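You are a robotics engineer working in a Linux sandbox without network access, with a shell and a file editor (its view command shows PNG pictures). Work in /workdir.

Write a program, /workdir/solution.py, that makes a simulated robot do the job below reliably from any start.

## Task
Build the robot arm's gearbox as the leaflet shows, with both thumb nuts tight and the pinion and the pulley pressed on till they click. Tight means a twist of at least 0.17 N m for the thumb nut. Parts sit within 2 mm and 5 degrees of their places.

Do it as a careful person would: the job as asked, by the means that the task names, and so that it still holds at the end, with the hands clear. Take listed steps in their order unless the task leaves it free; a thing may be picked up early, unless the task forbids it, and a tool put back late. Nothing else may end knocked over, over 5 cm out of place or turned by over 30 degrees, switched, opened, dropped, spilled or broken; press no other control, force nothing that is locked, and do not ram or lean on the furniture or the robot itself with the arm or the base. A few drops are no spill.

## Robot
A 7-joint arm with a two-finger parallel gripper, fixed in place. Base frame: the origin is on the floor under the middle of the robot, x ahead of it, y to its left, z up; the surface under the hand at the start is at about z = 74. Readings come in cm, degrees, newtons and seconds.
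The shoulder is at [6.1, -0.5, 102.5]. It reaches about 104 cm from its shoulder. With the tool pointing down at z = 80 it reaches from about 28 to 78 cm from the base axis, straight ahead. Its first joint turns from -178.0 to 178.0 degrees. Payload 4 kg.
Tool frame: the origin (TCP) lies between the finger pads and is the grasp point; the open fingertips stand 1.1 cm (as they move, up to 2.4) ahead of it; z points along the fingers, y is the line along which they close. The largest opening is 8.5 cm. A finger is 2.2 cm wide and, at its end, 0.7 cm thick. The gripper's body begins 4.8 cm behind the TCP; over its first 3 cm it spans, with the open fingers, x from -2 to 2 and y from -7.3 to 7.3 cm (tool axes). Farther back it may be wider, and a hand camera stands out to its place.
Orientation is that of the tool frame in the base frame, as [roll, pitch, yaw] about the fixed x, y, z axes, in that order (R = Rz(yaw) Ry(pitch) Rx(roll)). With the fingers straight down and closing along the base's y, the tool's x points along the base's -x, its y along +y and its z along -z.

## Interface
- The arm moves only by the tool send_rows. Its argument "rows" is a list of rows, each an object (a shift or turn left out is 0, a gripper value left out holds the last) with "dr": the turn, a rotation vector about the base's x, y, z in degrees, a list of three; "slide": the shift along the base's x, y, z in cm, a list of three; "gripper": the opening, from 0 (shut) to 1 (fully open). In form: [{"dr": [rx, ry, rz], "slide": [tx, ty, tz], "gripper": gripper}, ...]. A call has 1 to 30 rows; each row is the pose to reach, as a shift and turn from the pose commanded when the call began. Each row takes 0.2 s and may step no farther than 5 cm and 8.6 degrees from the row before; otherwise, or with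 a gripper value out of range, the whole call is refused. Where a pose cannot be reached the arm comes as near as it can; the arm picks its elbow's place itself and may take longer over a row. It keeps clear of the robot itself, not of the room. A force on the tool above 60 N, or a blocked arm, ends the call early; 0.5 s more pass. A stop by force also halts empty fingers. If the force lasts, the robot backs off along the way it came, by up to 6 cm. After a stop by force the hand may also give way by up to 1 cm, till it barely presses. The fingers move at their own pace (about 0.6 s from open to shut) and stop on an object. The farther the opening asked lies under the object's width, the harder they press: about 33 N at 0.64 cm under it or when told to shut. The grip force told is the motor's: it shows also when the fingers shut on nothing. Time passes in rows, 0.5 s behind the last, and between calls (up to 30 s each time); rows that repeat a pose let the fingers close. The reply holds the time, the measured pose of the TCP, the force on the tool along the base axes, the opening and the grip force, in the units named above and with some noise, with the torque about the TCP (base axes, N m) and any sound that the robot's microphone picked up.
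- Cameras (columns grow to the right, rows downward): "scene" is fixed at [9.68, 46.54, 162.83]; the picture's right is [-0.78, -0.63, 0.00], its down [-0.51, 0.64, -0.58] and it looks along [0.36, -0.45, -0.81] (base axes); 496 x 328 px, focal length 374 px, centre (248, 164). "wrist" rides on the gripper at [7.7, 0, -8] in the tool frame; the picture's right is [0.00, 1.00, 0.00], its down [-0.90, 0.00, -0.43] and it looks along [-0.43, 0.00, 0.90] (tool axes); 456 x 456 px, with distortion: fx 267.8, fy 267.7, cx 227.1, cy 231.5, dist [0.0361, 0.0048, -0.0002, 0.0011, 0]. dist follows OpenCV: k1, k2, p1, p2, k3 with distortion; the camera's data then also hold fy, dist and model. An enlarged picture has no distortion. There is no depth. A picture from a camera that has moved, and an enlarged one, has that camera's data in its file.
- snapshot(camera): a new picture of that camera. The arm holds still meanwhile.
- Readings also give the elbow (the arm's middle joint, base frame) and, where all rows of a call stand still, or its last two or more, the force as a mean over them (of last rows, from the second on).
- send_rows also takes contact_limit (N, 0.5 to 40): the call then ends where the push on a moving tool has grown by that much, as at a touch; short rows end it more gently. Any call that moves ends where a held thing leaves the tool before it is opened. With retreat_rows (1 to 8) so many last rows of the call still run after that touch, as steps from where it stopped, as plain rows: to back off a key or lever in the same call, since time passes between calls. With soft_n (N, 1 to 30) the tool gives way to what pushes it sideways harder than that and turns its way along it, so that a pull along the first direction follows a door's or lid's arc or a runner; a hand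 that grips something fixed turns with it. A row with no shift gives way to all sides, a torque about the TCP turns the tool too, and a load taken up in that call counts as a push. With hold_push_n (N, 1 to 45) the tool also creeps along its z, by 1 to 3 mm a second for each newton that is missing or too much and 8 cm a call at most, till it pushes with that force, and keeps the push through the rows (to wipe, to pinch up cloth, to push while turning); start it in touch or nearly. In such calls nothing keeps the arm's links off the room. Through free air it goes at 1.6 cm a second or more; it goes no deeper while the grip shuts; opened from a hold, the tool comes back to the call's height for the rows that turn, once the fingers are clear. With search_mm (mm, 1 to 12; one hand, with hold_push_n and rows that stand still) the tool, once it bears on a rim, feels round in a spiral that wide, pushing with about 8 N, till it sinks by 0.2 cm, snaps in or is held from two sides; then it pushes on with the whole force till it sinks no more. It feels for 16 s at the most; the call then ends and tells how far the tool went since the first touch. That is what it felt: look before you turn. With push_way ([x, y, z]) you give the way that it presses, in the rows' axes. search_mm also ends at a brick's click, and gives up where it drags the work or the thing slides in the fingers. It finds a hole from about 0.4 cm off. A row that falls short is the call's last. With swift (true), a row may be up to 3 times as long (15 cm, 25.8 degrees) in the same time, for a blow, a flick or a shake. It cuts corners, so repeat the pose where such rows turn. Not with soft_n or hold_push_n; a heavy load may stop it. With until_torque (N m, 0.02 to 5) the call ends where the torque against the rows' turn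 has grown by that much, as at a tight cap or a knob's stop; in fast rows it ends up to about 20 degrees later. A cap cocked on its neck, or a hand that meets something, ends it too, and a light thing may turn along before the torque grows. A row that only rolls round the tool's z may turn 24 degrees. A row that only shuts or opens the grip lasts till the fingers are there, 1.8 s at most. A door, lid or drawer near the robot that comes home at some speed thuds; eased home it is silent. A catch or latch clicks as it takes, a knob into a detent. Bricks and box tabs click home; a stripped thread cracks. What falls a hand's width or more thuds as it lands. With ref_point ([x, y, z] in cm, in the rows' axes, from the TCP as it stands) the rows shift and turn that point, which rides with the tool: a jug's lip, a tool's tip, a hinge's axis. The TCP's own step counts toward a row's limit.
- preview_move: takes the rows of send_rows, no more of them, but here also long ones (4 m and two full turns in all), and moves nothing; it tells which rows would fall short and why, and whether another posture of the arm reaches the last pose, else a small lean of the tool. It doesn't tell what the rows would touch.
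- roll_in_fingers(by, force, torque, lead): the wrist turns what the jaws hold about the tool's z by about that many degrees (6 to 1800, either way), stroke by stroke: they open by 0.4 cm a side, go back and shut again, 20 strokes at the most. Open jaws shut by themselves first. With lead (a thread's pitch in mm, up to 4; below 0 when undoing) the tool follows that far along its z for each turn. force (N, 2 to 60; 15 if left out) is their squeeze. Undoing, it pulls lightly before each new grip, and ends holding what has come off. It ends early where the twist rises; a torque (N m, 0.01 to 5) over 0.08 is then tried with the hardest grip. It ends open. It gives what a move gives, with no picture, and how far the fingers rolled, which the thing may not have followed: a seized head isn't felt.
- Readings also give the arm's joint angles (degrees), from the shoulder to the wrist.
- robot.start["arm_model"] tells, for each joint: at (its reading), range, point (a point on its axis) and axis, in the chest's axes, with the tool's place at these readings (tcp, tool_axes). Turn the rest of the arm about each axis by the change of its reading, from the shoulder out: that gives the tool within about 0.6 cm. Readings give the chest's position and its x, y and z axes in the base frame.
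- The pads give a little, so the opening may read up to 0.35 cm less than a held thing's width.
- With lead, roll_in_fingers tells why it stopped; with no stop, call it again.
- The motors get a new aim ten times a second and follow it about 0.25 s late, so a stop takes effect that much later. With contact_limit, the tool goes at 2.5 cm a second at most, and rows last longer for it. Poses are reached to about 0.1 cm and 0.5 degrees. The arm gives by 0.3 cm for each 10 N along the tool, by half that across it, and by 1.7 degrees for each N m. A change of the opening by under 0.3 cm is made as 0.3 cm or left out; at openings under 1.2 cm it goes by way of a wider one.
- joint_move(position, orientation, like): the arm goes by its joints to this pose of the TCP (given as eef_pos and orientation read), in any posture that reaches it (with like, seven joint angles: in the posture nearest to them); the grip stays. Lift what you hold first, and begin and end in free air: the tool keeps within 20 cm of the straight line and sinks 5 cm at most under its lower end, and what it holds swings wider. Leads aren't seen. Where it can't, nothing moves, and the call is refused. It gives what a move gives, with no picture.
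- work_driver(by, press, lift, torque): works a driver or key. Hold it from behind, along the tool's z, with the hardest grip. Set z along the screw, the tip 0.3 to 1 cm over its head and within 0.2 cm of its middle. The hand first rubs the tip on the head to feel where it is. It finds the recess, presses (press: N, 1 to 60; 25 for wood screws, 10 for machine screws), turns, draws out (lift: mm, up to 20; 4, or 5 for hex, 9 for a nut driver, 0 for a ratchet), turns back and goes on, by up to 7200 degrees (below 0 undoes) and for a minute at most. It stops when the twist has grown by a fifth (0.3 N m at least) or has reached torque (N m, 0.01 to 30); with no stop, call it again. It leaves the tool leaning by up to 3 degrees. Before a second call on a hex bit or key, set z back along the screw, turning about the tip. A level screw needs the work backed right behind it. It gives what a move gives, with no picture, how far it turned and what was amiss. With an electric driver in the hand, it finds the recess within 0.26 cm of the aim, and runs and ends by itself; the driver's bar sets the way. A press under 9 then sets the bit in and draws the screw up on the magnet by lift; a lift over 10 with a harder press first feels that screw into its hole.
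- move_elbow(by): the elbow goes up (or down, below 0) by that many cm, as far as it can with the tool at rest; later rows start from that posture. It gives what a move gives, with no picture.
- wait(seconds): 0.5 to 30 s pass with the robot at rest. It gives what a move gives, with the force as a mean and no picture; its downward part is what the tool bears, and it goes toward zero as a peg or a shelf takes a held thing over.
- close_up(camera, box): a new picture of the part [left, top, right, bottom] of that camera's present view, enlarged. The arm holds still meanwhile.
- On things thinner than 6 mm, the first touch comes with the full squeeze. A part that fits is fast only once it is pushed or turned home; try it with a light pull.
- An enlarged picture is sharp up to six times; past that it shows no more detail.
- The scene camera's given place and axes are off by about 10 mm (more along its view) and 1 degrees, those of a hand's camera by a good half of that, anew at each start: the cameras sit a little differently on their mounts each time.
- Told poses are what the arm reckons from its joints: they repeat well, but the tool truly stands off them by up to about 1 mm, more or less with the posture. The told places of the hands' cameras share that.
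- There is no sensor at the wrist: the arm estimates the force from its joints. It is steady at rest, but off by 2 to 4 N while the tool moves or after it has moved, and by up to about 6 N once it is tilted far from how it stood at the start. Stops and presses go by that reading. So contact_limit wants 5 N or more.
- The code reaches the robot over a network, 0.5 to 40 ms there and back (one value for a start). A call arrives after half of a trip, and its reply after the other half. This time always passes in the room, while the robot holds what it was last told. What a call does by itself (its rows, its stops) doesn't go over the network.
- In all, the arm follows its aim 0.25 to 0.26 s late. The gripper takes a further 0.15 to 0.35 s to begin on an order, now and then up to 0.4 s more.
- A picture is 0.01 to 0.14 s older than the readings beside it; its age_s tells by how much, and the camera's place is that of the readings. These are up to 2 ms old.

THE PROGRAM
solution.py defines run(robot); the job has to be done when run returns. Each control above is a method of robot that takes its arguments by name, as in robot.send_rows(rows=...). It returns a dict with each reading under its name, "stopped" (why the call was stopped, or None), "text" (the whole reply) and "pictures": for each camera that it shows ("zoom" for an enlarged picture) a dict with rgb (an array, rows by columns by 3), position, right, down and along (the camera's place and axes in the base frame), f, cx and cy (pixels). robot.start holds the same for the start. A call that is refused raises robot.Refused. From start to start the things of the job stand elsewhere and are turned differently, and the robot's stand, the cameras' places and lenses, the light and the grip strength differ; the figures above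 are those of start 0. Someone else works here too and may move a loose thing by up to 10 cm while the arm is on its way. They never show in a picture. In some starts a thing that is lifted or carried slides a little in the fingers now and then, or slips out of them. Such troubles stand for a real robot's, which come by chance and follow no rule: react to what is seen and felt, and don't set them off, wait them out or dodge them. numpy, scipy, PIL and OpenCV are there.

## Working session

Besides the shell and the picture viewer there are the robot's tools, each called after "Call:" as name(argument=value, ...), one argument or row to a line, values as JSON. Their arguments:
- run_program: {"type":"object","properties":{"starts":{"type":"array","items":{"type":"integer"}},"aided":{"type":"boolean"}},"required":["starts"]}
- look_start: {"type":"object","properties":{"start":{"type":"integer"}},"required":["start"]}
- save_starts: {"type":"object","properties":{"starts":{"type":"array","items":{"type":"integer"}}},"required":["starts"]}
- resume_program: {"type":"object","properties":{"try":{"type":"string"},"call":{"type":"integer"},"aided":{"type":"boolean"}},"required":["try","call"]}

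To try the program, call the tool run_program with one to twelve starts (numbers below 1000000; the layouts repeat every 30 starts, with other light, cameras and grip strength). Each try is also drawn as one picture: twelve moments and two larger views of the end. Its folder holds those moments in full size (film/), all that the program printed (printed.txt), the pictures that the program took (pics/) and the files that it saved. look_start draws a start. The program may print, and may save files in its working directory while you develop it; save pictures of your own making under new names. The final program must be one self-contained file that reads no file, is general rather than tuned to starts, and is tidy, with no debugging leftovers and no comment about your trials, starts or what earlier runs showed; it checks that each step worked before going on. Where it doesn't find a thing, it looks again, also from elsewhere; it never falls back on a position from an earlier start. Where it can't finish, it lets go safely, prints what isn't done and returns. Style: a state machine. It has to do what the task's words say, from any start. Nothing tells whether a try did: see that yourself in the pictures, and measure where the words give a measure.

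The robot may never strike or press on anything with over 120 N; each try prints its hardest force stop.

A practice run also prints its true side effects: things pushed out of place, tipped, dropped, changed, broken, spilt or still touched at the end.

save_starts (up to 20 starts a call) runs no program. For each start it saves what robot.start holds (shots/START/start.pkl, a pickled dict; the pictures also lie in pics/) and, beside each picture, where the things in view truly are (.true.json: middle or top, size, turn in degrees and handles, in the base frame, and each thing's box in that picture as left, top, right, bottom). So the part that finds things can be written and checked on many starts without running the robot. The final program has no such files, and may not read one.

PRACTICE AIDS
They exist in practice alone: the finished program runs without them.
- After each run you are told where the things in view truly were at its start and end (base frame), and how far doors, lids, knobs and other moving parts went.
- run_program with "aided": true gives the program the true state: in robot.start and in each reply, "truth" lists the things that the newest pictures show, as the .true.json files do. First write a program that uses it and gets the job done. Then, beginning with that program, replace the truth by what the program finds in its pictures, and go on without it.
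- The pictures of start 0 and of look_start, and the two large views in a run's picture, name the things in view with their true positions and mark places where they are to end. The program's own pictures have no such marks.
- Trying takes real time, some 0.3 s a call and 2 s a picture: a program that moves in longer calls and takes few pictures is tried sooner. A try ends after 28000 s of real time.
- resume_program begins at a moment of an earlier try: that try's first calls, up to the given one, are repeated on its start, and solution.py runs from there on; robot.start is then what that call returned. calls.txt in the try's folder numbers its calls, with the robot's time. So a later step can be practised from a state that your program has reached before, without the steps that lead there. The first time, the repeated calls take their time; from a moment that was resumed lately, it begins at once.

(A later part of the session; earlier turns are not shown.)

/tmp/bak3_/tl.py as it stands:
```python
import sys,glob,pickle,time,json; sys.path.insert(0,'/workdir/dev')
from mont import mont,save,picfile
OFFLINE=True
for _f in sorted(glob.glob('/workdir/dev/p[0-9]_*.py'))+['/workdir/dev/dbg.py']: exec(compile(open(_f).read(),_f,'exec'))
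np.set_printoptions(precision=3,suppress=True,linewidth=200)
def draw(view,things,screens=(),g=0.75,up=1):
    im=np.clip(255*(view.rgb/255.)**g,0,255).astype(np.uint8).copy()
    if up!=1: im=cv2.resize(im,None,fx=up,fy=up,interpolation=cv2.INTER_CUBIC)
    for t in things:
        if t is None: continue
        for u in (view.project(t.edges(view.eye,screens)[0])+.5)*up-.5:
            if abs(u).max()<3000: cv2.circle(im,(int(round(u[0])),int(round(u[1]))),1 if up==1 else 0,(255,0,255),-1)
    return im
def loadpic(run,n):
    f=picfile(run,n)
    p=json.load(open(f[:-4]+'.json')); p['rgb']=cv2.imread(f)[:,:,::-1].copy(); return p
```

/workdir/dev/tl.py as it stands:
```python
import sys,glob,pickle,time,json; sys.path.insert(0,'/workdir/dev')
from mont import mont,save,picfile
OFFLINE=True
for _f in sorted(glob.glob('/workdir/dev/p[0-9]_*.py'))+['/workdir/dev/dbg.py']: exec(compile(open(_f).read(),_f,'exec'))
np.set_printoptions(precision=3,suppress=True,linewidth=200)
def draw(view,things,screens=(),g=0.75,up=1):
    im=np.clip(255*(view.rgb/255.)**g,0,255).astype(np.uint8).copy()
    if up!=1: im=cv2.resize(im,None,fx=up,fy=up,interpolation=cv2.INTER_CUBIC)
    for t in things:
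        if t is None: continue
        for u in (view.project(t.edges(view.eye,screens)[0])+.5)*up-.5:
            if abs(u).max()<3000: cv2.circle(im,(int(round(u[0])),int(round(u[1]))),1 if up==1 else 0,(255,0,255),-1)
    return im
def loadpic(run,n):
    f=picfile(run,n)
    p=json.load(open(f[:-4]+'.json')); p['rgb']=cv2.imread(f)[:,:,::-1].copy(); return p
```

```bash
cd /workdir/dev; cat p6_survey.py; ls ../runs | tail -30; ls ../runs/041_start12 ../runs/039_start9 | head -80
```

```text
# ---------------------------------------------------------------- finding things

def paleness(views, sheet):
    """How much of the sheet's lower part is seen to be paler than wood, less how much is not."""
    points, votes = sheet.shape.cloud, 0.0
    points = sheet.world(points[(points[:, 1] < 0) & (points[:, 2] < 12)])
    for view in views:
        pixels = view.project(points)
        tones = view.sample(view.tone, pixels[None])[0]
        votes += (np.clip(0.3 - tones[:, 0] + tones[:, 2], -0.1, 0.1) * view.clear(pixels)).sum()
    return votes


def find_leaflet(views):
    """The leaning sheet, from print that two views share, as a list that may be empty."""
    sift, marks, points = cv2.SIFT_create(contrastThreshold=0.03), [], [np.zeros((0, 3))]
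    for view in views:
        keys, codes = sift.detectAndCompute(cv2.cvtColor(view.rgb, cv2.COLOR_RGB2GRAY), np.uint8(~view.blind))
        if len(keys) > 2:
            marks.append((view.eye, view.rays([key.pt for key in keys]), codes))
    for (eye, rays, codes), (other_eye, other_rays, other_codes) in itertools.combinations(marks, 2):
        pairs = np.array([(a.queryIdx, a.trainIdx) for a, b in cv2.BFMatcher().knnMatch(codes, other_codes, k=2)
                          if a.distance < 0.85 * b.distance], int).reshape(-1, 2)
        first, second = rays[pairs[:, 0]], other_rays[pairs[:, 1]]
        normals = np.cross(first, second)
        sines = np.linalg.norm(normals, axis=1) + 1e-9
        depths = (np.cross(other_eye - eye, second) * normals).sum(1) / sines ** 2
        good = (np.abs(normals @ (other_eye - eye)) < 0.3 * sines) & (sines > 0.15) & (depths > 10) & (depths < 90)
        points.append(eye + first[good] * depths[good, None])
    points = np.vstack(points)
    points = points[(points[:, 2] > TABLE + 1.5) & (points[:, 2] < TABLE + 32)]
    if len(points) < 15:
        return []
    trios = points[np.random.default_rng(0).integers(len(points), size=(3000, 3))]
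    normals = unit(np.cross(trios[:, 1] - trios[:, 0], trios[:, 2] - trios[:, 0]) + 1e-9)
    members = np.abs(normals @ points.T - (normals * trios[:, 0]).sum(1)[:, None]) < 0.4
    members &= np.linalg.norm(points - trios[:, :1], axis=2) < 40
    members = members[(members.sum(1) * (np.abs(np.abs(normals[:, 2]) - 0.48) < 0.14)).argmax()]
    if members.sum() < 15:
        return []
    middle = points[members].mean(0)
    normal = np.linalg.svd(points[members] - middle, full_matrices=False)[2][2]
    normal *= np.sign(normal[2])
    across = unit(np.cross(UP, normal))
    slope = np.cross(normal, across)
    sheet = Thing("leaflet", middle + slope * (TABLE - middle[2]) / slope[2], np.column_stack([across, -normal, slope]))
    sheet = max((sheet.moved(across * shift) for shift in np.arange(-18, 18, 0.5)),
                key=lambda guess: paleness(views, guess))
    note("leaflet", members.sum(), sheet.position, sheet.yaw, sheet.tilt, paleness(views, sheet))  # DBG
    return [sheet] if paleness(views, sheet) > 0 else []


def find_flat(views, thing, top, others=()):
    """Finds a large thing anywhere on the table by the edges of its face at the height top."""
    scale, corner = 5.0, np.array([15.0, -65.0, TABLE + top])
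    grid = corner + np.mgrid[:450, :750].T @ np.eye(3)[:2] / scale
    total, count = np.zeros((*grid.shape[:2], 2), np.float32), np.zeros(grid.shape[:2], np.float32)
    for view in views:
        pixels = view.project(grid)
        clear = view.clear(pixels, others)
        total += edge_grain(view.sample(view.tone, pixels), clear) * clear[..., None]
        count += clear
    grain = total / np.maximum(count, 1)[..., None]
    lines = thing.shape.edges(np.array([0, 0, 200.0]))
    lines, found = lines[np.abs(lines[:, 2] - top) < 0.55], []
    for yaw in range(0, 360, 3):
        spin = turn(UP * yaw)
        drawing, origin = stencil((lines[:, :3] @ spin.T)[:, :2] * scale, (lines[:, 3:6] @ spin.T)[:, :2], lines[:, 6])
        _, score, _, spot = cv2.minMaxLoc(cv2.matchTemplate(grain, drawing, cv2.TM_CCORR))
        place = at_height(corner[:2] + (spot - origin) / scale, TABLE)
        found.append(Thing(thing.kind, place, spin, score, thing.shape))
    best = max(found, key=lambda guess: guess.score)
    note(thing.kind, "template", best.score, np.median([f.score for f in found]))  # DBG
    fitted = refine([view for view in views if view.shows(view.project(best.middle))], best, (1, 1, 0, 0, 0, 3))
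    fitted.score = (fitted.score + best.score) / 2
    return fitted


def find_moved(views, gearbox, others):
    """Finds the gearbox anywhere on the table, by the outline of its uppermost plate."""
    bridged = any(piece.kind == "bridge" for piece in gearbox.pieces())
    side, top = (2.4, PLATE + 4.7) if bridged else (3.2, PLATE)
    deck = Thing("deck", np.zeros(3), shape=Shape().slab((-10.4, -side, top - 1), (10.4, side, top)))
    deck, fits = find_flat(views, deck, top, others), []
    for flip in (0, 180):
        box = Thing("frame", at_height(deck.position, gearbox.position[2]), turn(UP * (deck.yaw + flip)),
                    shape=gearbox.shape)
        fits += [refine(views, match(view, [box], 1.5), (1, 1, 0, 0, 0, 3)) for view in views]
    note("moved", [round(float(box.score), 2) for box in fits])  # DBG
    return max(fits, key=lambda box: box.score)


def find_spots(view, known):
    """Places on the table where something stands out from the wood, and how wide it is."""
    ground = np.log(cv2.medianBlur(view.rgb, 61).astype(np.float32) + 20)
    change = view.tone - ground
    shade = change.mean(2)
    strength = np.hypot(np.linalg.norm(change - shade[..., None], axis=2) / 0.11, shade / 0.42)
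    odd = (strength > 1) & ~view.blind & ~view.cover(known, 3)
    odd = cv2.morphologyEx(np.uint8(odd), cv2.MORPH_CLOSE, disc(1))
    count, labels, stats, _ = cv2.connectedComponentsWithStats(odd)
    spots = []
    for k in range(1, count):
        pixels = np.argwhere(labels == k)[:, ::-1]
        weights = strength[pixels[:, 1], pixels[:, 0]] ** 3
        pixel = weights @ pixels / weights.sum()
        if stats[k, 4] >= 10 and view.rays(pixel)[2] < -0.55:
            point = view.meet(pixel, (TABLE + 1) * UP)
            if 24 < point[0] < 102 and -60 < point[1] < 85:
                spots.append((point, math.sqrt(stats[k, 4]) / view.scale(point), np.cbrt(weights.max())))
    return spots


# Each part's colour (log red over green, log blue over green), and how well its edges fit at best.
LOOKS = {
    "pinion": (1.05, 0.0, 0.45), "double gear": (-0.8, -0.55, 0.4), "output gear": (0.5, -0.95, 0.4),
    "short spacer": (-0.32, 0.39, 0.78), "long spacer": (0.22, -1.1, 0.73), "pillar": (0.06, -0.12, 0.8),
    "thumb nut": (0.21, -0.6, 0.6), "bearing": (0.12, -0.22, 0.8), "pulley": (0.4, 0.7, 0.7),
    "axle": (0.2, -0.25, 0.62),
}


def edge_likeness(thing):
    return min(thing.score / (LOOKS[thing.kind][2] if thing.kind in LOOKS else 0.7), 1.15)


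def likeness(view, thing):
    """About 1 where the picture shows the thing's edges and colour, 0 or less where it does not."""
    if thing.kind in ("bridge", "bearing", "axle") and thing.position[2] > TABLE + 0.2 or thing.kind == "bridge":
        return edge_likeness(thing)
    inside = cv2.erode(np.uint8(view.cover([thing])), disc(0.06 * view.scale(thing.middle))) > 0
    if not inside.any():
        return 0.0
    red, green, blue = np.median(view.tone[inside], 0)
    colour = LOOKS[thing.kind][:2]
    off = math.hypot(red - green - colour[0], blue - green - colour[1])
    return edge_likeness(thing) - max(off - 0.15 - 0.2 * math.hypot(*colour), 0) * 2


def identify(view, point):
    """The part that stands near a point of the table, or None."""
    fits = [locate(view, Thing(kind, at_height(point, TABLE)), 1.8) for kind in LOOKS if kind != "axle"]
    merits = [likeness(view, thing) for thing in fits]
    note("identify", point, [(fits[k].kind, round(float(merits[k]), 2)) for k in np.argsort(merits)[:-3:-1]])  # DBG
    return fits[np.argmax(merits)] if max(merits) > 0.62 else None


# ---------------------------------------------------------------- parts that have fallen

# The colours of the parts that take a tinge from the table while they stand on it.
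GREYS = {"axle": (0.02, -0.03), "pillar": (0.02, -0.04), "bearing": (0.04, -0.06), "bridge": (0.03, -0.08)}


def tint(tone, kind):
    """How well each pixel has the kind's colour, from 0 to 1."""
    red, green, blue = np.moveaxis(tone, -1, 0)
    colour = GREYS.get(kind) or 1.12 * np.array(LOOKS[kind][:2])
    off = np.hypot(red - green - colour[0], blue - green - colour[1]) / (0.16 + 0.36 * math.hypot(*colour))
    dark = np.clip((np.percentile(green, 70) - green) / 0.6, 0, 1) if kind == "pillar" else 1
    return np.float32(np.exp(-off ** 2) * dark)


def gleam(view, point):
    """Where the view shows a narrow bright streak, as an axle has along its back, from 0 to 1."""
    scale = view.scale(point)
    streak = cv2.morphologyEx(view.tone.mean(2), cv2.MORPH_TOPHAT, disc(0.3 * scale))
    return cv2.dilate(np.clip(streak / 0.3 - 0.15, 0, 1), disc(0.2 * scale))


def silhouette(view, thing, radius):
    """A drawing round the thing's middle: its outline's grain, and its inside against its surroundings."""
    mask = np.zeros((2 * radius + 1,) * 2, np.uint8)
    for points in thing.hulls():
        pixels = np.int32(16 * (view.project(points) - view.project(thing.middle) + radius))
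        cv2.fillConvexPoly(mask, cv2.convexHull(pixels), 1, shift=4)
    mask = np.float32(cv2.erode(mask, disc(1)) + mask) / 2
    gx, gy = (cv2.Sobel(cv2.GaussianBlur(mask, (0, 0), 0.5), cv2.CV_32F, k, 1 - k) for k in (1, 0))
    slope, around = np.hypot(gx, gy) + 1e-6, cv2.dilate(mask, disc(3)) - mask
    grain = np.dstack([gy * gy - gx * gx, -2 * gx * gy]) / slope[..., None] / slope.sum()
    return np.dstack([grain, mask / mask.sum() - around / around.sum()])


def line_drawing(view, thing, radius):
    """The same with all edges in place of the outline."""
    drawing, (points, tangents, weights) = silhouette(view, thing, radius), thing.edges(view.eye)
    pixels, ways = view.outline(points, tangents)
    edges, (left, top) = stencil(np.clip(pixels - view.project(thing.middle) + radius, 0, 2 * radius), ways, weights)
    drawing *= np.float32([0, 0, 0.1 if thing.kind in GREYS else 0.4])
    drawing[top:top + edges.shape[0], left:left + edges.shape[1], :2] = edges
    return drawing


def match_in_space(views, guesses, reach, scale, draw, known):
    """Slides guesses with one middle through space; gives the one that fits all views best.

    The views are brought to scale pixels a cm, and what the known things explain is left out.
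    """
    middle, kind, layers, best = guesses[0].middle, guesses[0].kind, [], None
    grid = np.stack(np.meshgrid(*[np.arange(-r, r + 1e-6, 1 / scale, np.float32) for r in reach]), -1)
    grid = grid[grid[..., 2] > TABLE + 0.2 - middle[2]] + middle
    taken = np.any([thing.shape.contains(thing.local(grid - 0.25 * UP)) for thing in known], 0)
    grid = grid if np.all(taken) or not known else grid[~taken]
    radius = math.ceil(1.15 * scale * guesses[0].shape.ball[1]) + 4
    for view in views:
        view = view.shrunk(max(view.scale(middle) / scale, 1))
        clues = np.dstack([view.grain(1), tint(view.tone, kind)])
        if kind == "axle":
            clues[..., 2] *= 0.5 + gleam(view, middle)
        clues[view.cover([thing for thing in known if thing.kind == kind])] = 0
        for thing in known:
            pixels = view.project(thing.edges(view.eye, [other for other in known if other is not thing])[0])
            for column, row in pixels[view.shows(pixels, 1)].round().astype(int):
                clues[row - 1:row + 2, column - 1:column + 2, :2] = 0
        column, row = np.clip(view.project(grid).round().astype(int), 0, view.size - 1).T
        layers.append((view, np.pad(clues, [(radius, radius)] * 2 + [(0, 0)]), row * view.size[0] + column))
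    for guess in guesses:
        scores = sum(cv2.matchTemplate(clues, draw(view, guess, radius), cv2.TM_CCORR).ravel()[cells]
                     for view, clues, cells in layers) / len(views)
        if best is None or scores.max() > best.score:
            best = guess.moved(grid[scores.argmax()] - middle)
            best.score = scores.max()
    return best


def find_fallen(views, kind, point, levels, known):
    """The part near a point, at rest on one of the levels or propped up anyhow, with its likeness as its score."""
    def posed(tilts, level=None):
        step = {"axle": 6, "bridge": 4}.get(kind, 15)
        things = [Thing(kind, point - axes @ SHAPES[kind].ball[0], axes) for tilt in tilts
                  for yaw in (np.arange(0, 360, step) if tilt % 180 or kind == "bridge" else [0])
                  for axes in [turn(UP * yaw) @ turn([0, tilt, 0])]]
        return things if level is None else [thing.moved(UP * (level - thing.floor)) for thing in things]

    def mean_over(thing, measure):
        return np.mean(np.hstack([measure(view)[view.cover([thing])] for view in views] + [0]))

    def settle(guesses, reach, slack):
        guesses = [spin.moved(guess.middle - spin.middle) for guess in guesses for spin in spins(guess)]
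        thing = match_in_space(views, guesses, reach, 10 if kind == "bridge" else 20, line_drawing, known)
        drawn, thing = thing.score, phase_small_teeth(views[0], thing, known)
        for _ in range(2):
            thing = refine(views, thing, slack, screens=known)
        shown, whole = (sum(len(thing.edges(view.eye, screens)[0]) for view in views) for screens in (known, ()))
        thing.score = (0.5 * drawn + thing.score) / (1.5 * LOOKS[kind][2] if kind in LOOKS else 1.0)
        thing.score *= min(2.5 * shown / whole, 1)
        if kind != "axle":
            thing.score -= 1.6 * max(0.42 - mean_over(thing, lambda view: tint(view.tone, kind)), 0)
        elif thing.toppled:
            thing.score += 0.6 * min(mean_over(thing, lambda view: gleam(view, point)) - 0.3, 0.3)
        else:
            thing.score *= 1.15 if thing.floor < TABLE + 0.2 else 1.4
        return thing

    scale, wide = (4.0, 6) if kind == "bridge" else (np.clip(14 / SHAPES[kind].ball[1], 6.5, 10), 3)
    fits = []
    for level, tilt in itertools.product(levels, RESTS[kind]):
        guesses, reach = posed([tilt], level), (wide, wide, 0)
        if len(guesses) > 1:
            rough = match_in_space(views, guesses, reach, scale, silhouette, known)
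            guesses, reach = [rough.moved(twist=UP * a, pivot=rough.middle) for a in range(-8, 9, 2)], (0.3, 0.3, 0)
        fits.append(settle(guesses, reach, (1, 1, 0.03, 0.3, 0.3, 10)))
    tilts = (0, 10, 20, 30) if kind == "bridge" else (0, 20, 45, 70, 90, 120, 140, 160)[:5 if kind in SYMMETRIC else 8]
    rough = match_in_space(views, posed(tilts), (wide, wide, 4.5), scale, silhouette, known)
    rough = match_in_space(views, [rough.moved(twist=rough.axes @ [a, b, 0], pivot=rough.middle)
                                   for a in range(-12, 13, 4) for b in range(-12, 13, 4)],
                           (0.4, 0.4, 0.6), 2 * scale, silhouette, known)
    flips = [rough, rough.moved(twist=180 * rough.axes[:, 2], pivot=rough.middle)][:1 + (kind == "bridge")]
    fits.append(settle(flips, (0.3, 0.3, 0.4), (1, 1, 1, 8, 8, 10)))
    fits[-1].score *= 0.88
    note("fallen", kind, point, [(round(t.tilt), round(t.floor - TABLE, 1), round(float(t.score), 2)) for t in fits])  # DBG
    return max(fits, key=lambda thing: thing.score).foot_down()


def tinted_spots(view, kind, known):
    """Places where the view shows a patch of the kind's colour and size that is not explained."""
    colour = tint(view.tone, kind)
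    masks = [thing for thing in known if kind in GREYS or thing.kind in (kind, "leaflet", "frame")]
    odd = (colour - np.median(colour) > 0.3) & ~view.blind & ~view.cover(masks, 2)
    _, _, stats, pixels = cv2.connectedComponentsWithStats(cv2.morphologyEx(np.uint8(odd), cv2.MORPH_CLOSE, disc(1)))
    usual, spots = {"axle": 4.5, "bridge": 90.0}.get(kind, 3 * RADII[kind] ** 2), []
    for area, pixel in zip(stats[1:, 4], pixels[1:]):
        if view.rays(pixel)[2] < -0.55:
            point = view.meet(pixel, (TABLE + 1) * UP)
            misfit = abs(math.log(area / view.scale(point) ** 2 / usual))
            if misfit < 1.7 and 20 < apart(point, SHOULDER) < 92:
                spots.append((misfit, point))
    return [point for _, point in sorted(spots, key=lambda spot: spot[0])[:3]]
036_start69
036_start71
036_start72
036_start73
036_start74
036_start75
036_start77
037_start20
037_start21
037_start22
037_start23
037_start24
037_start25
037_start26
037_start27
037_start28
037_start29
038_start27
039_start12
039_start2
039_start27
039_start9
040_start0
040_start2
040_start27
040_start5
041_start12
041_start14
041_start5
041_start8
../runs/039_start9:
calls.txt
e105.pkl
e114.pkl
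e123.pkl
e137.pkl
e147.pkl
e154.pkl
e161.pkl
e168.pkl
e175.pkl
e182.pkl
e249.pkl
e256.pkl
e263.pkl
e270.pkl
e312.pkl
e335.pkl
e342.pkl
e412.pkl
e433.pkl
e453.pkl
e507.pkl
e578.pkl
e602.pkl
e655.pkl
e722.pkl
e743.pkl
film
film.png
log.txt
pics
printed.txt
replies.txt
s037_spot.jpg
s038_spot.jpg
s039_spot.jpg
s040_spot.jpg
s041_spot.jpg
s044_spot.jpg
s045_spot.jpg
s048_spot.jpg
s051_spot.jpg
s052_spot.jpg
s053_spot.jpg
s054_spot.jpg
s057_spot.jpg
s058_spot.jpg
s061_spot.jpg
s064_spot.jpg
s067_look.jpg
s071_grip.jpg
s097_spot.jpg
s098_spot.jpg
s105_exam.jpg
s108_spot.jpg
s114_exam.jpg
s117_spot.jpg
s123_exam.jpg
s126_spot.jpg
s129_spot.jpg
s130_spot.jpg
s137_exam.jpg
s140_spot.jpg
s147_exam.jpg
s154_exam.jpg
s161_exam.jpg
s168_exam.jpg
s175_exam.jpg
s182_exam.jpg
s185_spot.jpg
s188_spot.jpg
s191_spot.jpg
s194_spot.jpg
s197_spot.jpg
s198_spot.jpg
s199_spot.jpg
s202_spot.jpg
s203_spot.jpg
s206_spot.jpg
```

```bash
cd /workdir/dev; cat p5_room.py; sed -n 1,66p p0_base.py; ls -la ../runs/041_start12/e*.pkl ../runs/039_start9/e*.pkl | head -60; grep -n "exam" ../runs/041_start12/log.txt | head -30
```

```text
# ---------------------------------------------------------------- room to move

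CARRY_HEIGHT = TABLE + 14.0
JAW_ROOM, TIGHT_JAW_ROOM = 1.4, 0.6
FULL_COVER, EDGE_COVER = 0.6, 0.35
LEANS = (-37, -30, -22, -15, -8, 0, 8, 16, 24, 32, 40, 47, 53)
# The hand's lean in a drag, and which edge of the fingertips lies on the part.
DRAGS = ((0, 0), (0, 1), (0, -1), (12, -1), (-12, 1), (24, -1), (-24, 1), (36, -1), (46, -1), (10, 0.6), (20, 0.3))

# How high the fingertips stand over a standing part's foot, and its width between them.
GRIPS = {
    "pinion": (0.3, 2.27), "axle": (2.8, 0.8), "double gear": (1.25, 2.27), "output gear": (1.3, 1.64),
    "short spacer": (0.3, 1.4), "long spacer": (0.9, 1.4), "pillar": (1.7, 1.7), "bridge": (0.25, 4.8),
    "thumb nut": (0.45, 2.14), "bearing": (0.5, 3.47), "pulley": (0.25, 3.36),
}
# The stretch of a toppled part that is gripped, its width there, and the tilt from which it drops onto its foot.
WAISTS = {
    "pinion": (0, 1.4, 2.25, 35), "axle": (1.5, 4.3, 0.8, 2), "double gear": (0, 1.0, 5.03, 55),
    "output gear": (0, 1.0, 5.03, 50), "short spacer": (0, 1.2, 1.4, 28), "long spacer": (0, 2.4, 1.4, 15),
    "pillar": (0.5, 3.2, 1.7, 12), "bridge": (0, 1.0, 4.8, 30), "thumb nut": (0.5, 1.4, 2.14, 20),
    "bearing": (0, 1.0, 3.47, 50), "pulley": (0, 1.4, 3.36, 42),
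}


class Grasp(NamedTuple):
    cost: float
    station: tuple
    width: float
    opening: float


def upright_lean(load):
    """The lean of the hand at which the part in it stands upright."""
    return math.degrees(math.atan2(load.axes[0, 2], -load.axes[2, 2]))


def laying(kind, axis):
    """The lean at which to set down a part held with this axis, and a cost of over 2 if it will not stand.

    A part that cannot be brought upright in one go is laid on its side.
    """
    leans, basin = np.arange(LEANS[0], LEANS[-1] + 0.1, 0.5), WAISTS[kind][3]
    cosines = axis[0] * np.sin(np.radians(leans)) - axis[2] * np.cos(np.radians(leans))
    tilts = np.degrees(np.arccos(np.clip(np.abs(cosines) if kind in SYMMETRIC else cosines, -1, 1)))
    costs = np.where(tilts <= basin, 0.6 * tilts / basin, 2 + np.minimum(np.abs(tilts - 90) / 20, 1.5))
    costs += np.abs(leans) / 150
    return leans[costs.argmin()], costs.min()


def tips_over_floor(tips, points, lean):
    """How high the fingertips' lower corners stand over the lowest of the points, all in tool axes."""
    up = hand_axes(0, lean)[2]
    return tips @ up - 1.1 * abs(up[0]) - (points @ up).min()


def finger_places(part, marks, axes, leans):
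    """Where fingertips cover the marks and keep off the table at the first lean and, if they can, at the last.

    Gives the fullest hold and one with either edge of the fingers, each as cost and place.
    """
    middle, points = marks.mean(0), np.vstack(part.hulls()) @ axes
    shifts = np.mgrid[-2:2.01:0.05, 0:1, -0.5:1.5:0.05].reshape(3, -1).T
    depths = shifts[:, None] - (marks - middle) @ axes
    share = np.clip(np.minimum(1.1 - np.abs(depths[..., 0]), depths[..., 2]) / 0.3, 0, 1).mean(1)
    cover = share * 2 * np.linalg.norm(marks[0] - middle)
    first, last = (np.maximum(0.15 - tips_over_floor(middle @ axes + shifts, points, lean), 0) for lean in leans)
    merit = share - 20 * first - 0.9 * last - 0.05 * np.linalg.norm(shifts, axis=1)
    outward = shifts @ axes.T @ np.cross(axes[:, 1], UP)
    for side, wanted in ((0, FULL_COVER), (1, EDGE_COVER), (-1, EDGE_COVER)):
        best = np.argmax(merit + 5 * np.minimum(cover, wanted) + 1.5 * side * outward)
        if cover[best] > 0.07:
            yield 0.5 * abs(side) + last[best] - min(cover[best], 0.8), middle + axes @ shifts[best]


def standing_holds(part):
    """Ways (cost, fingertips' place, yaw, lean, width) to hold a part that stands."""
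    tips, width = GRIPS[part.kind]
    pitch = {"bridge": 180, "pinion": 36, "double gear": 36}.get(part.kind, 10)
    for lean, yaw in itertools.product((0, 8, 16, 22, 28, 34, 40, 46, -8, -16, -22),
                                       part.yaw + np.arange(0, 360, pitch)):
        side = math.copysign(1, lean)
        corner = part.world([0, 0, tips]) - side * heading(yaw) * max(1.1 - abs(lean) / 35, 0.45)
        yield abs(lean) / 50 + 0.5 * bool(lean), corner + hand_axes(yaw, lean)[:, 0] * side * 1.1, yaw, lean, width


def toppled_holds(part):
    """The same for a toppled part: across its axis to right it, or by its ends to lay it elsewhere."""
    low, high, width, _ = WAISTS[part.kind]
    axis, height = part.axes[:, 2], HEIGHTS[part.kind]
    marks = part.world(np.outer(np.linspace(low, high, 16), UP))
    holds = [(bearing_of(axis) + way, marks, width) for way in range(0, 360, 180 if part.tilt < 176 else 20)]
    if abs(part.tilt - 90) < 12 and "gear" not in part.kind:
        marks = part.world([height / 2 * UP + 0.35 * width * heading(angle) for angle in range(0, 360, 30)])
        holds += [(bearing_of(axis) + way, marks, height) for way in (90, -90)]
    for (yaw, marks, width), lean in itertools.product(holds, LEANS):
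        axes = hand_axes(yaw, lean)
        last_lean, cost = laying(part.kind, axis @ axes)
        for extra, tips in finger_places(part, marks, axes, (lean, last_lean)):
            yield cost + extra + abs(lean) / 150, tips, yaw, lean, width


class Room:
    """What is known to stand on the table, and ways for the hand that keep clear of it."""

    def __init__(self):
        self.things = []

    def having(self, *kinds):
        return [thing for thing in self.things if thing.kind in kinds]

    def forget(self, *things):
        self.things = [thing for thing in self.things if thing not in things]

    def obstacles(self, without=()):
        """Rows of point and the berth that it is given. The leaflet gets one above its foot."""
        clouds = [(thing.world(thing.shape.cloud), float(thing.kind == "leaflet"))
                  for thing in self.things if thing not in without]
        return np.vstack([np.zeros((0, 4))] + [
            np.column_stack([points, np.clip((points[:, 2] - TABLE - 3) / 4, 0, berth)]) for points, berth in clouds])

    @staticmethod
    def clearance(obstacles, bodies, position, axes):
        """How near some bodies, given in tool axes, come to the obstacles, up to 3 cm."""
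        points, nearest = (obstacles[:, :3] - position) @ axes, 3.0
        for body in bodies:
            local, (low, high) = body.local(points), body.shape.boxes
            near = ((local > low.min(0) - 4) & (local < high.max(0) + 4)).all(1)
            if near.any():
                local = local[near, None]
                gaps = np.linalg.norm(np.maximum(np.maximum(low - local, local - high), 0), axis=2).min(1)
                nearest = min(nearest, (gaps - obstacles[near, 3]).min())
        return nearest

    def route(self, start, end, opening, load=None):
        """Stations that lead up, over everything and down to the end, or None. load is in tool axes."""
        end = (end[0], azimuth(end[0]) + wrap(end[1] - azimuth(end[0])), end[2])
        if posture(end[0], hand_axes(*end[1:])) is None:
            return None
        bodies, obstacles = [hand_body(opening)] + [load] * (load is not None), self.obstacles()
        corners = np.vstack([points for body in bodies for points in body.hulls()])
        level = CARRY_HEIGHT - min((corners @ hand_axes(0, lean)[2]).min() for lean in (start[2], end[2]))
        gaps = [self.clearance(obstacles, bodies, point, hand_axes(yaw, lean)) for point, yaw, lean in (start, end)]
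        margin = min(0.5, min(gaps) - 0.15)
        if gaps[1] < 0.05:
            return None

        def free(*stations):
            return all(posture(*pose, leeway=1) is not None and self.clearance(obstacles, bodies, *pose) > margin
                       for a, b in zip(stations, stations[1:]) for pose in arc(a, b, 1.0))

        def exits(station, detours):
            point, yaw, lean = station
            over = within_reach(at_height(point, max(point[2], level)), yaw, lean)
            ways = [[over]]
            for rise, out, aside in detours:
                place = SHOULDER + min(apart(point, SHOULDER), out) * heading(azimuth(point) + aside)
                inside = within_reach(at_height(place, max(point[2], level + rise)), yaw + aside, lean)
                ways += [[over, inside], [inside]]
            return [way for way in ways if free(station, *way)]

        if apart(start[0], end[0]) < 8 and free(start, end):
            return [end]
        for detours in ([], [(0, 58, 0), (0, 50, 0)], list(itertools.product((0, 10), (70, 54, 42), (0, 12, -12)))):
            for out, back in itertools.product(exits(start, detours), exits(end, detours)):
                if free(out[-1], back[-1]):
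                    return [*out, *back[::-1], end]
        return None

    def grasps(self, part, suits=lambda yaw: True):
        """The ways in which the fingers can close on a part, the best first."""
        obstacles, found = self.obstacles([part]), []
        for cost, tips, yaw, lean, width in toppled_holds(part) if part.toppled else standing_holds(part):
            axes = hand_axes(yaw, lean)
            position = tips - axes[:, 2] * tip_reach(width)
            if posture(position, axes) is None or posture(position + 3.5 * UP, axes) is None:
                continue
            cost += abs(wrap(yaw - azimuth(part.position))) / 300 + 1.5 * (not suits(yaw))
            for opening in (width + JAW_ROOM, width + TIGHT_JAW_ROOM):
                gap = min(self.clearance(obstacles, [hand_body(opening)], position + rise * UP, axes)
                          for rise in (0, 1.5, 3))
                if gap > 0.1:
                    found.append(Grasp(cost - min(gap, 0.8 if part.toppled else 1.5), (position, yaw, lean),
                                       width, opening))
                    break
                cost += 0.5
        return sorted(found, key=lambda grasp: grasp.cost)[:12]

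    def shoves(self, part):
        """Ways (station, shift) to drag a part by its top to where it can be gripped, the best first."""
        obstacles, top, stations, found = self.obstacles([part]), at_height(part.middle, part.top), [], []

        def free(position, yaw, lean):
            return all(posture(place, hand_axes(yaw, lean)) is not None
                       and self.clearance(obstacles, [hand_body(0)], place, hand_axes(yaw, lean)) > 0.25
                       for place in (position, position + 2.5 * UP))

        for lean, edge in DRAGS:
            for yaw in azimuth(top) + np.array(sorted(range(-150, 151, 10), key=abs)):
                stations.append((top - hand_axes(yaw, lean) @ [1.1 * edge, 0, tip_reach(0)], yaw, lean))
        stations = [station for station in stations if free(*station)]
        for distance, way in itertools.product((2.5, 4.5, 7.0), range(0, 360, 30)):
            path = np.outer(np.linspace(0, distance, 6), heading(way))
            gaps = [self.clearance(obstacles, [part], shift, np.eye(3)) for shift in path]
            if gaps[1] < min(gaps[0], 0.3) or min(gaps[2:]) < 0.3:
                continue
            station = next(((position, yaw, lean) for position, yaw, lean in stations
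                            if all(free(position + shift, yaw, lean) for shift in path[::-2])), None)
            grasps = station and self.grasps(part.moved(path[-1]))
            if grasps:
                rolling = np.linalg.norm(np.cross(part.axes[:, 2], heading(way))) * part.toppled
                found.append((grasps[0].cost + distance / 6 + rolling - gaps[-1] / 6, station, path[-1]))
        return [entry[1:] for entry in sorted(found, key=lambda entry: entry[0])]

    def free_stands(self, load, width, near):
        """Stations at which the held part is set down on a free place, the best first."""
        lean, cost = laying(load.kind, load.axes[:, 2])
        obstacles, points, found = self.obstacles(), np.vstack(load.hulls()), []
        height = max(0.15 - tips_over_floor(tip_reach(width) * UP, points, lean), 0)
        length, lying = load.axes[:, 0 if load.kind == "bridge" else 2], cost > 2 or load.kind == "bridge"
        bodies = hand_body(width + JAW_ROOM), load
        for around, out in itertools.product(range(-44, 61, 4), range(34, 66, 3)):
            place = at_height(SHOULDER + out * heading(around), TABLE + height)
            free = np.hypot(*(obstacles[:, :2] - place[:2]).T).min() - min(RADII[load.kind], 2.5)
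            for way in (0, 40, -40, 90, -90, 120, -120) if place[0] > 35 and free > 1.5 else ():
                axes = hand_axes(around + way, lean)
                position = place - at_height(axes @ load.middle, (points @ axes[2]).min())
                if posture(position, axes) is None or posture(position + 6 * UP, axes) is None:
                    continue
                gaps = [self.clearance(obstacles, [body], position, axes) for body in bodies]
                awkward = lying * (4 * abs(axes @ length @ heading(around)) + abs(out - 55) / 3)
                if min(gaps) > 1.0:
                    found.append((apart(place, near) / 20 + abs(way) / 400 + awkward - gaps[1]
                                  - min(free, 9.0 if cost > 2 else 5.0), (position, around + way, lean)))
        return [station for _, station in sorted(found, key=lambda entry: entry[0])[:12]]

"""Builds the gearbox of the leaflet with the wrist camera and a parallel gripper.

Lengths are in cm, angles in degrees and forces in newtons, in the robot's base frame.
"""
import copy
import itertools
import math
import re
from dataclasses import dataclass, field
from functools import cached_property, lru_cache
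from typing import NamedTuple

import cv2
import numpy as np
from scipy.optimize import least_squares
from scipy.spatial.transform import Rotation

TABLE = 74.0
UP = np.array([0.0, 0.0, 1.0])


class Trouble(Exception):
    """A step cannot be done."""


# ---------------------------------------------------------------- geometry

def turn(vector):
    """The rotation matrix of a rotation vector."""
    return cv2.Rodrigues(np.radians(np.asarray(vector, float)))[0]


def turn_vector(matrix):
    return Rotation.from_matrix(matrix).as_rotvec(degrees=True)


def wrap(angle, period=360.0):
    return (angle + period / 2) % period - period / 2


def heading(angle):
    return np.array([math.cos(math.radians(angle)), math.sin(math.radians(angle)), 0.0])


def bearing_of(vector):
    return math.degrees(math.atan2(vector[1], vector[0]))


def at_height(point, z):
    return np.array([point[0], point[1], z], float)


def apart(a, b):
    """The distance of two points as seen from above."""
    return math.hypot(a[0] - b[0], a[1] - b[1])


def unit(vector):
    return vector / np.linalg.norm(vector, axis=-1, keepdims=True)


def hand_axes(yaw, lean=0.0):
    """Tool axes with the camera toward yaw and the fingers leaning that way, closing level."""
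    along = heading(yaw)
    return np.column_stack([along, np.cross(-UP, along), -UP]) @ turn([0, lean, 0])

-rw-r--r-- 1 agent agent 891161 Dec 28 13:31 ../runs/039_start9/e105.pkl
-rw-r--r-- 1 agent agent 875544 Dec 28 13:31 ../runs/039_start9/e114.pkl
-rw-r--r-- 1 agent agent 874752 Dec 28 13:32 ../runs/039_start9/e123.pkl
-rw-r--r-- 1 agent agent 889311 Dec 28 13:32 ../runs/039_start9/e137.pkl
-rw-r--r-- 1 agent agent 790191 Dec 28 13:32 ../runs/039_start9/e147.pkl
-rw-r--r-- 1 agent agent 789593 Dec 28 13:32 ../runs/039_start9/e154.pkl
-rw-r--r-- 1 agent agent 817821 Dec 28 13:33 ../runs/039_start9/e161.pkl
-rw-r--r-- 1 agent agent 815214 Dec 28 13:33 ../runs/039_start9/e168.pkl
-rw-r--r-- 1 agent agent 803465 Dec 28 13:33 ../runs/039_start9/e175.pkl
-rw-r--r-- 1 agent agent 830459 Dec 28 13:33 ../runs/039_start9/e182.pkl
-rw-r--r-- 1 agent agent 797489 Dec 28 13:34 ../runs/039_start9/e249.pkl
-rw-r--r-- 1 agent agent 820010 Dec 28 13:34 ../runs/039_start9/e256.pkl
-rw-r--r-- 1 agent agent 835929 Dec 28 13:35 ../runs/039_start9/e263.pkl
-rw-r--r-- 1 agent agent 821598 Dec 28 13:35 ../runs/039_start9/e270.pkl
-rw-r--r-- 1 agent agent 877201 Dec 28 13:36 ../runs/039_start9/e312.pkl
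-rw-r--r-- 1 agent agent 767215 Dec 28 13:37 ../runs/039_start9/e335.pkl
-rw-r--r-- 1 agent agent 749036 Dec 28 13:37 ../runs/039_start9/e342.pkl
-rw-r--r-- 1 agent agent 903308 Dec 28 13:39 ../runs/039_start9/e412.pkl
-rw-r--r-- 1 agent agent 897343 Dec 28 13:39 ../runs/039_start9/e433.pkl
-rw-r--r-- 1 agent agent 797182 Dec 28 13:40 ../runs/039_start9/e453.pkl
-rw-r--r-- 1 agent agent 821955 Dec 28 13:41 ../runs/039_start9/e507.pkl
-rw-r--r-- 1 agent agent 872395 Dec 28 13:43 ../runs/039_start9/e578.pkl
-rw-r--r-- 1 agent agent 749925 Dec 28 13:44 ../runs/039_start9/e602.pkl
-rw-r--r-- 1 agent agent 792114 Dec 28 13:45 ../runs/039_start9/e655.pkl
-rw-r--r-- 1 agent agent 921801 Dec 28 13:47 ../runs/039_start9/e722.pkl
-rw-r--r-- 1 agent agent 927344 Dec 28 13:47 ../runs/039_start9/e743.pkl
-rw-r--r-- 1 agent agent 611577 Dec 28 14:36 ../runs/041_start12/e083.pkl
-rw-r--r-- 1 agent agent 748146 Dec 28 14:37 ../runs/041_start12/e123.pkl
-rw-r--r-- 1 agent agent 661010 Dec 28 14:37 ../runs/041_start12/e138.pkl
-rw-r--r-- 1 agent agent 620131 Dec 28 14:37 ../runs/041_start12/e145.pkl
-rw-r--r-- 1 agent agent 693409 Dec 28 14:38 ../runs/041_start12/e151.pkl
-rw-r--r-- 1 agent agent 618045 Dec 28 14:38 ../runs/041_start12/e159.pkl
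-rw-r--r-- 1 agent agent 699441 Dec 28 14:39 ../runs/041_start12/e225.pkl
-rw-r--r-- 1 agent agent 639151 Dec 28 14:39 ../runs/041_start12/e232.pkl
-rw-r--r-- 1 agent agent 627237 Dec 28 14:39 ../runs/041_start12/e239.pkl
-rw-r--r-- 1 agent agent 656413 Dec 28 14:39 ../runs/041_start12/e246.pkl
-rw-r--r-- 1 agent agent 713695 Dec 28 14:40 ../runs/041_start12/e254.pkl
-rw-r--r-- 1 agent agent 718303 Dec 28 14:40 ../runs/041_start12/e261.pkl
-rw-r--r-- 1 agent agent 667698 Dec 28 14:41 ../runs/041_start12/e290.pkl
-rw-r--r-- 1 agent agent 595410 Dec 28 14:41 ../runs/041_start12/e315.pkl
-rw-r--r-- 1 agent agent 698150 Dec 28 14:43 ../runs/041_start12/e399.pkl
-rw-r--r-- 1 agent agent 671804 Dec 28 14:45 ../runs/041_start12/e468.pkl
-rw-r--r-- 1 agent agent 661383 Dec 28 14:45 ../runs/041_start12/e490.pkl
-rw-r--r-- 1 agent agent 665511 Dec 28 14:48 ../runs/041_start12/e576.pkl
37:[83] exam [69.92 -6.51 74.7 ] 0.13 1.08 T [([42.3, -20.1, 74.6], 0), ([70.0, -6.5, 74.6], 0)]
58:[123] exam [80.42 26.8  74.44] 72.10 0.52 T [([42.3, -20.1, 74.6], 0), ([80.4, 26.8, 74.7], 90)]
65:[138] exam [73.7  18.   74.41] 38.63 -0.32 T [([42.3, -20.1, 74.6], 0), ([80.4, 26.8, 74.7], 90)]
67:[145] exam [66.89 17.85 74.66] 0.14 -0.44 T [([42.3, -20.1, 74.6], 0), ([80.4, 26.8, 74.7], 90)]
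69:[151] exam [73.84 17.99 74.59] 21.59 -0.32 T [([42.3, -20.1, 74.6], 0), ([80.4, 26.8, 74.7], 90)]
73:[159] exam [59.87 17.88 74.63] 0.20 -0.43 T [([42.3, -20.1, 74.6], 0), ([80.4, 26.8, 74.7], 90)]
108:[225] exam [64.69  3.96 78.43] 28.64 -0.44 T [([42.3, -20.1, 74.6], 0), ([80.4, 26.8, 74.7], 90)]
110:[232] exam [60.39  7.83 83.14] 67.83 -0.44 T [([42.3, -20.1, 74.6], 0), ([80.4, 26.8, 74.7], 90)]
112:[239] exam [51.77  8.14 83.44] 32.44 -0.43 T [([42.3, -20.1, 74.6], 0), ([80.4, 26.8, 74.7], 90)]
114:[246] exam [49.42  7.67 85.55] 33.46 -0.37 T [([42.3, -20.1, 74.6], 0), ([80.4, 26.8, 74.7], 90)]
118:[254] exam [ 51.47 -19.15  75.38] 33.71 -0.45 T [([42.3, -20.1, 74.6], 0), ([80.4, 26.8, 74.7], 90)]
120:[261] exam [ 50.49 -14.81  76.09] 25.62 -0.45 T [([42.3, -20.1, 74.6], 0), ([80.4, 26.8, 74.7], 90)]
142:[290] exam [74.4  -2.42 74.45] 89.95 1.16 T [([74.5, -2.4, 74.4], 90), ([50.4, -15.4, 77.3], 0), ([51.5, -19.7, 77.3], 0)]
162:[315] exam [ 48.22 -35.33  74.44] 89.01 0.99 T [([48.3, -35.3, 74.4], 90), ([50.4, -15.4, 77.3], 0), ([51.5, -19.7, 77.3], 0)]
213:[399] exam [81.4  -7.71 74.69] 0.24 1.11 T [([81.5, -7.7, 74.7], 0)]
251:[468] exam [81.64 -8.72 74.72] 89.82 0.87 T [([81.7, -8.7, 74.7], 90), ([80.4, 26.8, 74.7], 90)]
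268:[490] exam [81.43 -9.05 74.58] 0.12 1.08 T [([81.5, -9.0, 74.6], 180), ([80.4, 26.8, 74.7], 90)]
319:[576] exam [79.76 -7.06 74.73] 89.76 0.89 T []
```

```bash
cd /workdir/dev; grep -ln "e%03d\|e\*.pkl\|\.pkl" *.py | head -30; nproc; cat e5.py | head -60
```

```text
c1.py
c2.py
d0.py
dbg.py
g1.py
t1.py
t10.py
t11.py
t3.py
x3.py
xlib.py
y1.py
y3.py
y6.py
2
exec(open('ed.py').read())
f='p5_room.py'
between(f,"    def shoves(self, part):","    def free_stands(self",'''    def shoves(self, part):
        """Ways (station, shift) to drag a part by its top to where it can be gripped, the best first."""
        obstacles, top, stations, found = self.obstacles([part]), at_height(part.middle, part.top), [], []

        def free(position, yaw, lean):
            return all(posture(place, hand_axes(yaw, lean)) is not None
                       and self.clearance(obstacles, [hand_body(0)], place, hand_axes(yaw, lean)) > 0.25
                       for place in (position, position + 2.5 * UP))

        for lean, edge in ((0, 0), (0, 1), (0, -1), (12, -1), (-12, 1), (24, -1), (-24, 1), (36, -1), (46, -1)):
            for yaw in azimuth(top) + np.array(sorted(range(-150, 151, 10), key=abs)):
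                stations.append((top - hand_axes(yaw, lean) @ [1.1 * edge, 0, tip_reach(0)], yaw, lean))
        stations = [station for station in stations if free(*station)]
        for distance, way in itertools.product((2.5, 4.5, 7.0), range(0, 360, 30)):
            path = np.outer(np.linspace(0, distance, 6), heading(way))
            gaps = [self.clearance(obstacles, [part], shift, np.eye(3)) for shift in path]
            if gaps[1] < min(gaps[0], 0.3) or min(gaps[2:]) < 0.3:
                continue
            station = next(((position, yaw, lean) for position, yaw, lean in stations
                            if all(free(position + shift, yaw, lean) for shift in path[::-2])), None)
            grasps = station and self.grasps(part.moved(path[-1]))
            if grasps:
                rolling = np.linalg.norm(np.cross(part.axes[:, 2], heading(way))) * part.toppled
                found.append((grasps[0].cost + distance / 6 + rolling - gaps[-1] / 6, station, path[-1]))
        return [entry[1:] for entry in sorted(found, key=lambda entry: entry[0])]

''')
```

```bash
cd /workdir/dev; cat y3.py; echo ------; cat y6.py | head -50; ls ../runs/*/e*.pkl | wc -l
```

```text
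exec(open('/workdir/dev/tl.py').read())
run='037_start27'
d=f'/workdir/runs/{run}/'
calls=[int(l.split()[0]) for l in open(d+'calls.txt') if l.split()[3] in('snapshot','close_up')]
files=sorted((f for f in glob.glob(d+'pics/*.png') if not f.split('/')[-1].startswith('000_')),key=lambda f:int(f.split('/')[-1].split('_')[0]))
sel=[n for n in calls if 160<=n<=200]
ims=[cv2.imread(files[calls.index(n)])[:,:,::-1] for n in sel]
save('y3',mont(ims,5,300,sel))
pos,ax=pickle.load(open('/tmp/sheet27.pkl','rb'))
for dx in (0,0.3,0.6):
    room=Room()
    room.things=[Thing('leaflet',pos+[dx,0,0],ax),Thing('bridge',[75.1,-2.5,74],turn(UP*88)),Thing('pillar',[72.5,-22.9,74]),Thing('pillar',[68.6,-1.8,74])]
    part=Thing('short spacer',[80.5,-12.1,74.7],turn([0,90,0]))
    print(part.middle,part.tilt)
    t=time.time(); print(dx,'grasps',room.grasps(part)[:2]); print('shoves',room.shoves(part)[:2],time.time()-t)
------
exec(open('/workdir/dev/tl.py').read())
pos,ax=pickle.load(open('/tmp/sheet27.pkl','rb'))
for dx in (0,0.6):
    things=[Thing('leaflet',pos+[dx,0,0],ax),Thing('bridge',[75.1,-2.5,74],turn(UP*87))]
    part=Thing('short spacer',[80.5,-12.1,74.7],turn([0,90,0]))
    for cost,tips,yaw,lean,width in toppled_holds(part):
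        axes=hand_axes(yaw,lean); position=tips-axes[:,2]*tip_reach(width)
        if posture(position,axes) is None: continue
        g=[]
        for t in things:
            r=Room(); r.things=[t]
            g.append(min(r.clearance(r.obstacles(),[hand_body(width+0.6)],position+k*UP,axes) for k in (0,1.5,3)))
        print(dx,'%.2f'%cost,tips,yaw,lean,np.round(g,2),posture(position+3.5*UP,axes) is not None)
436
```

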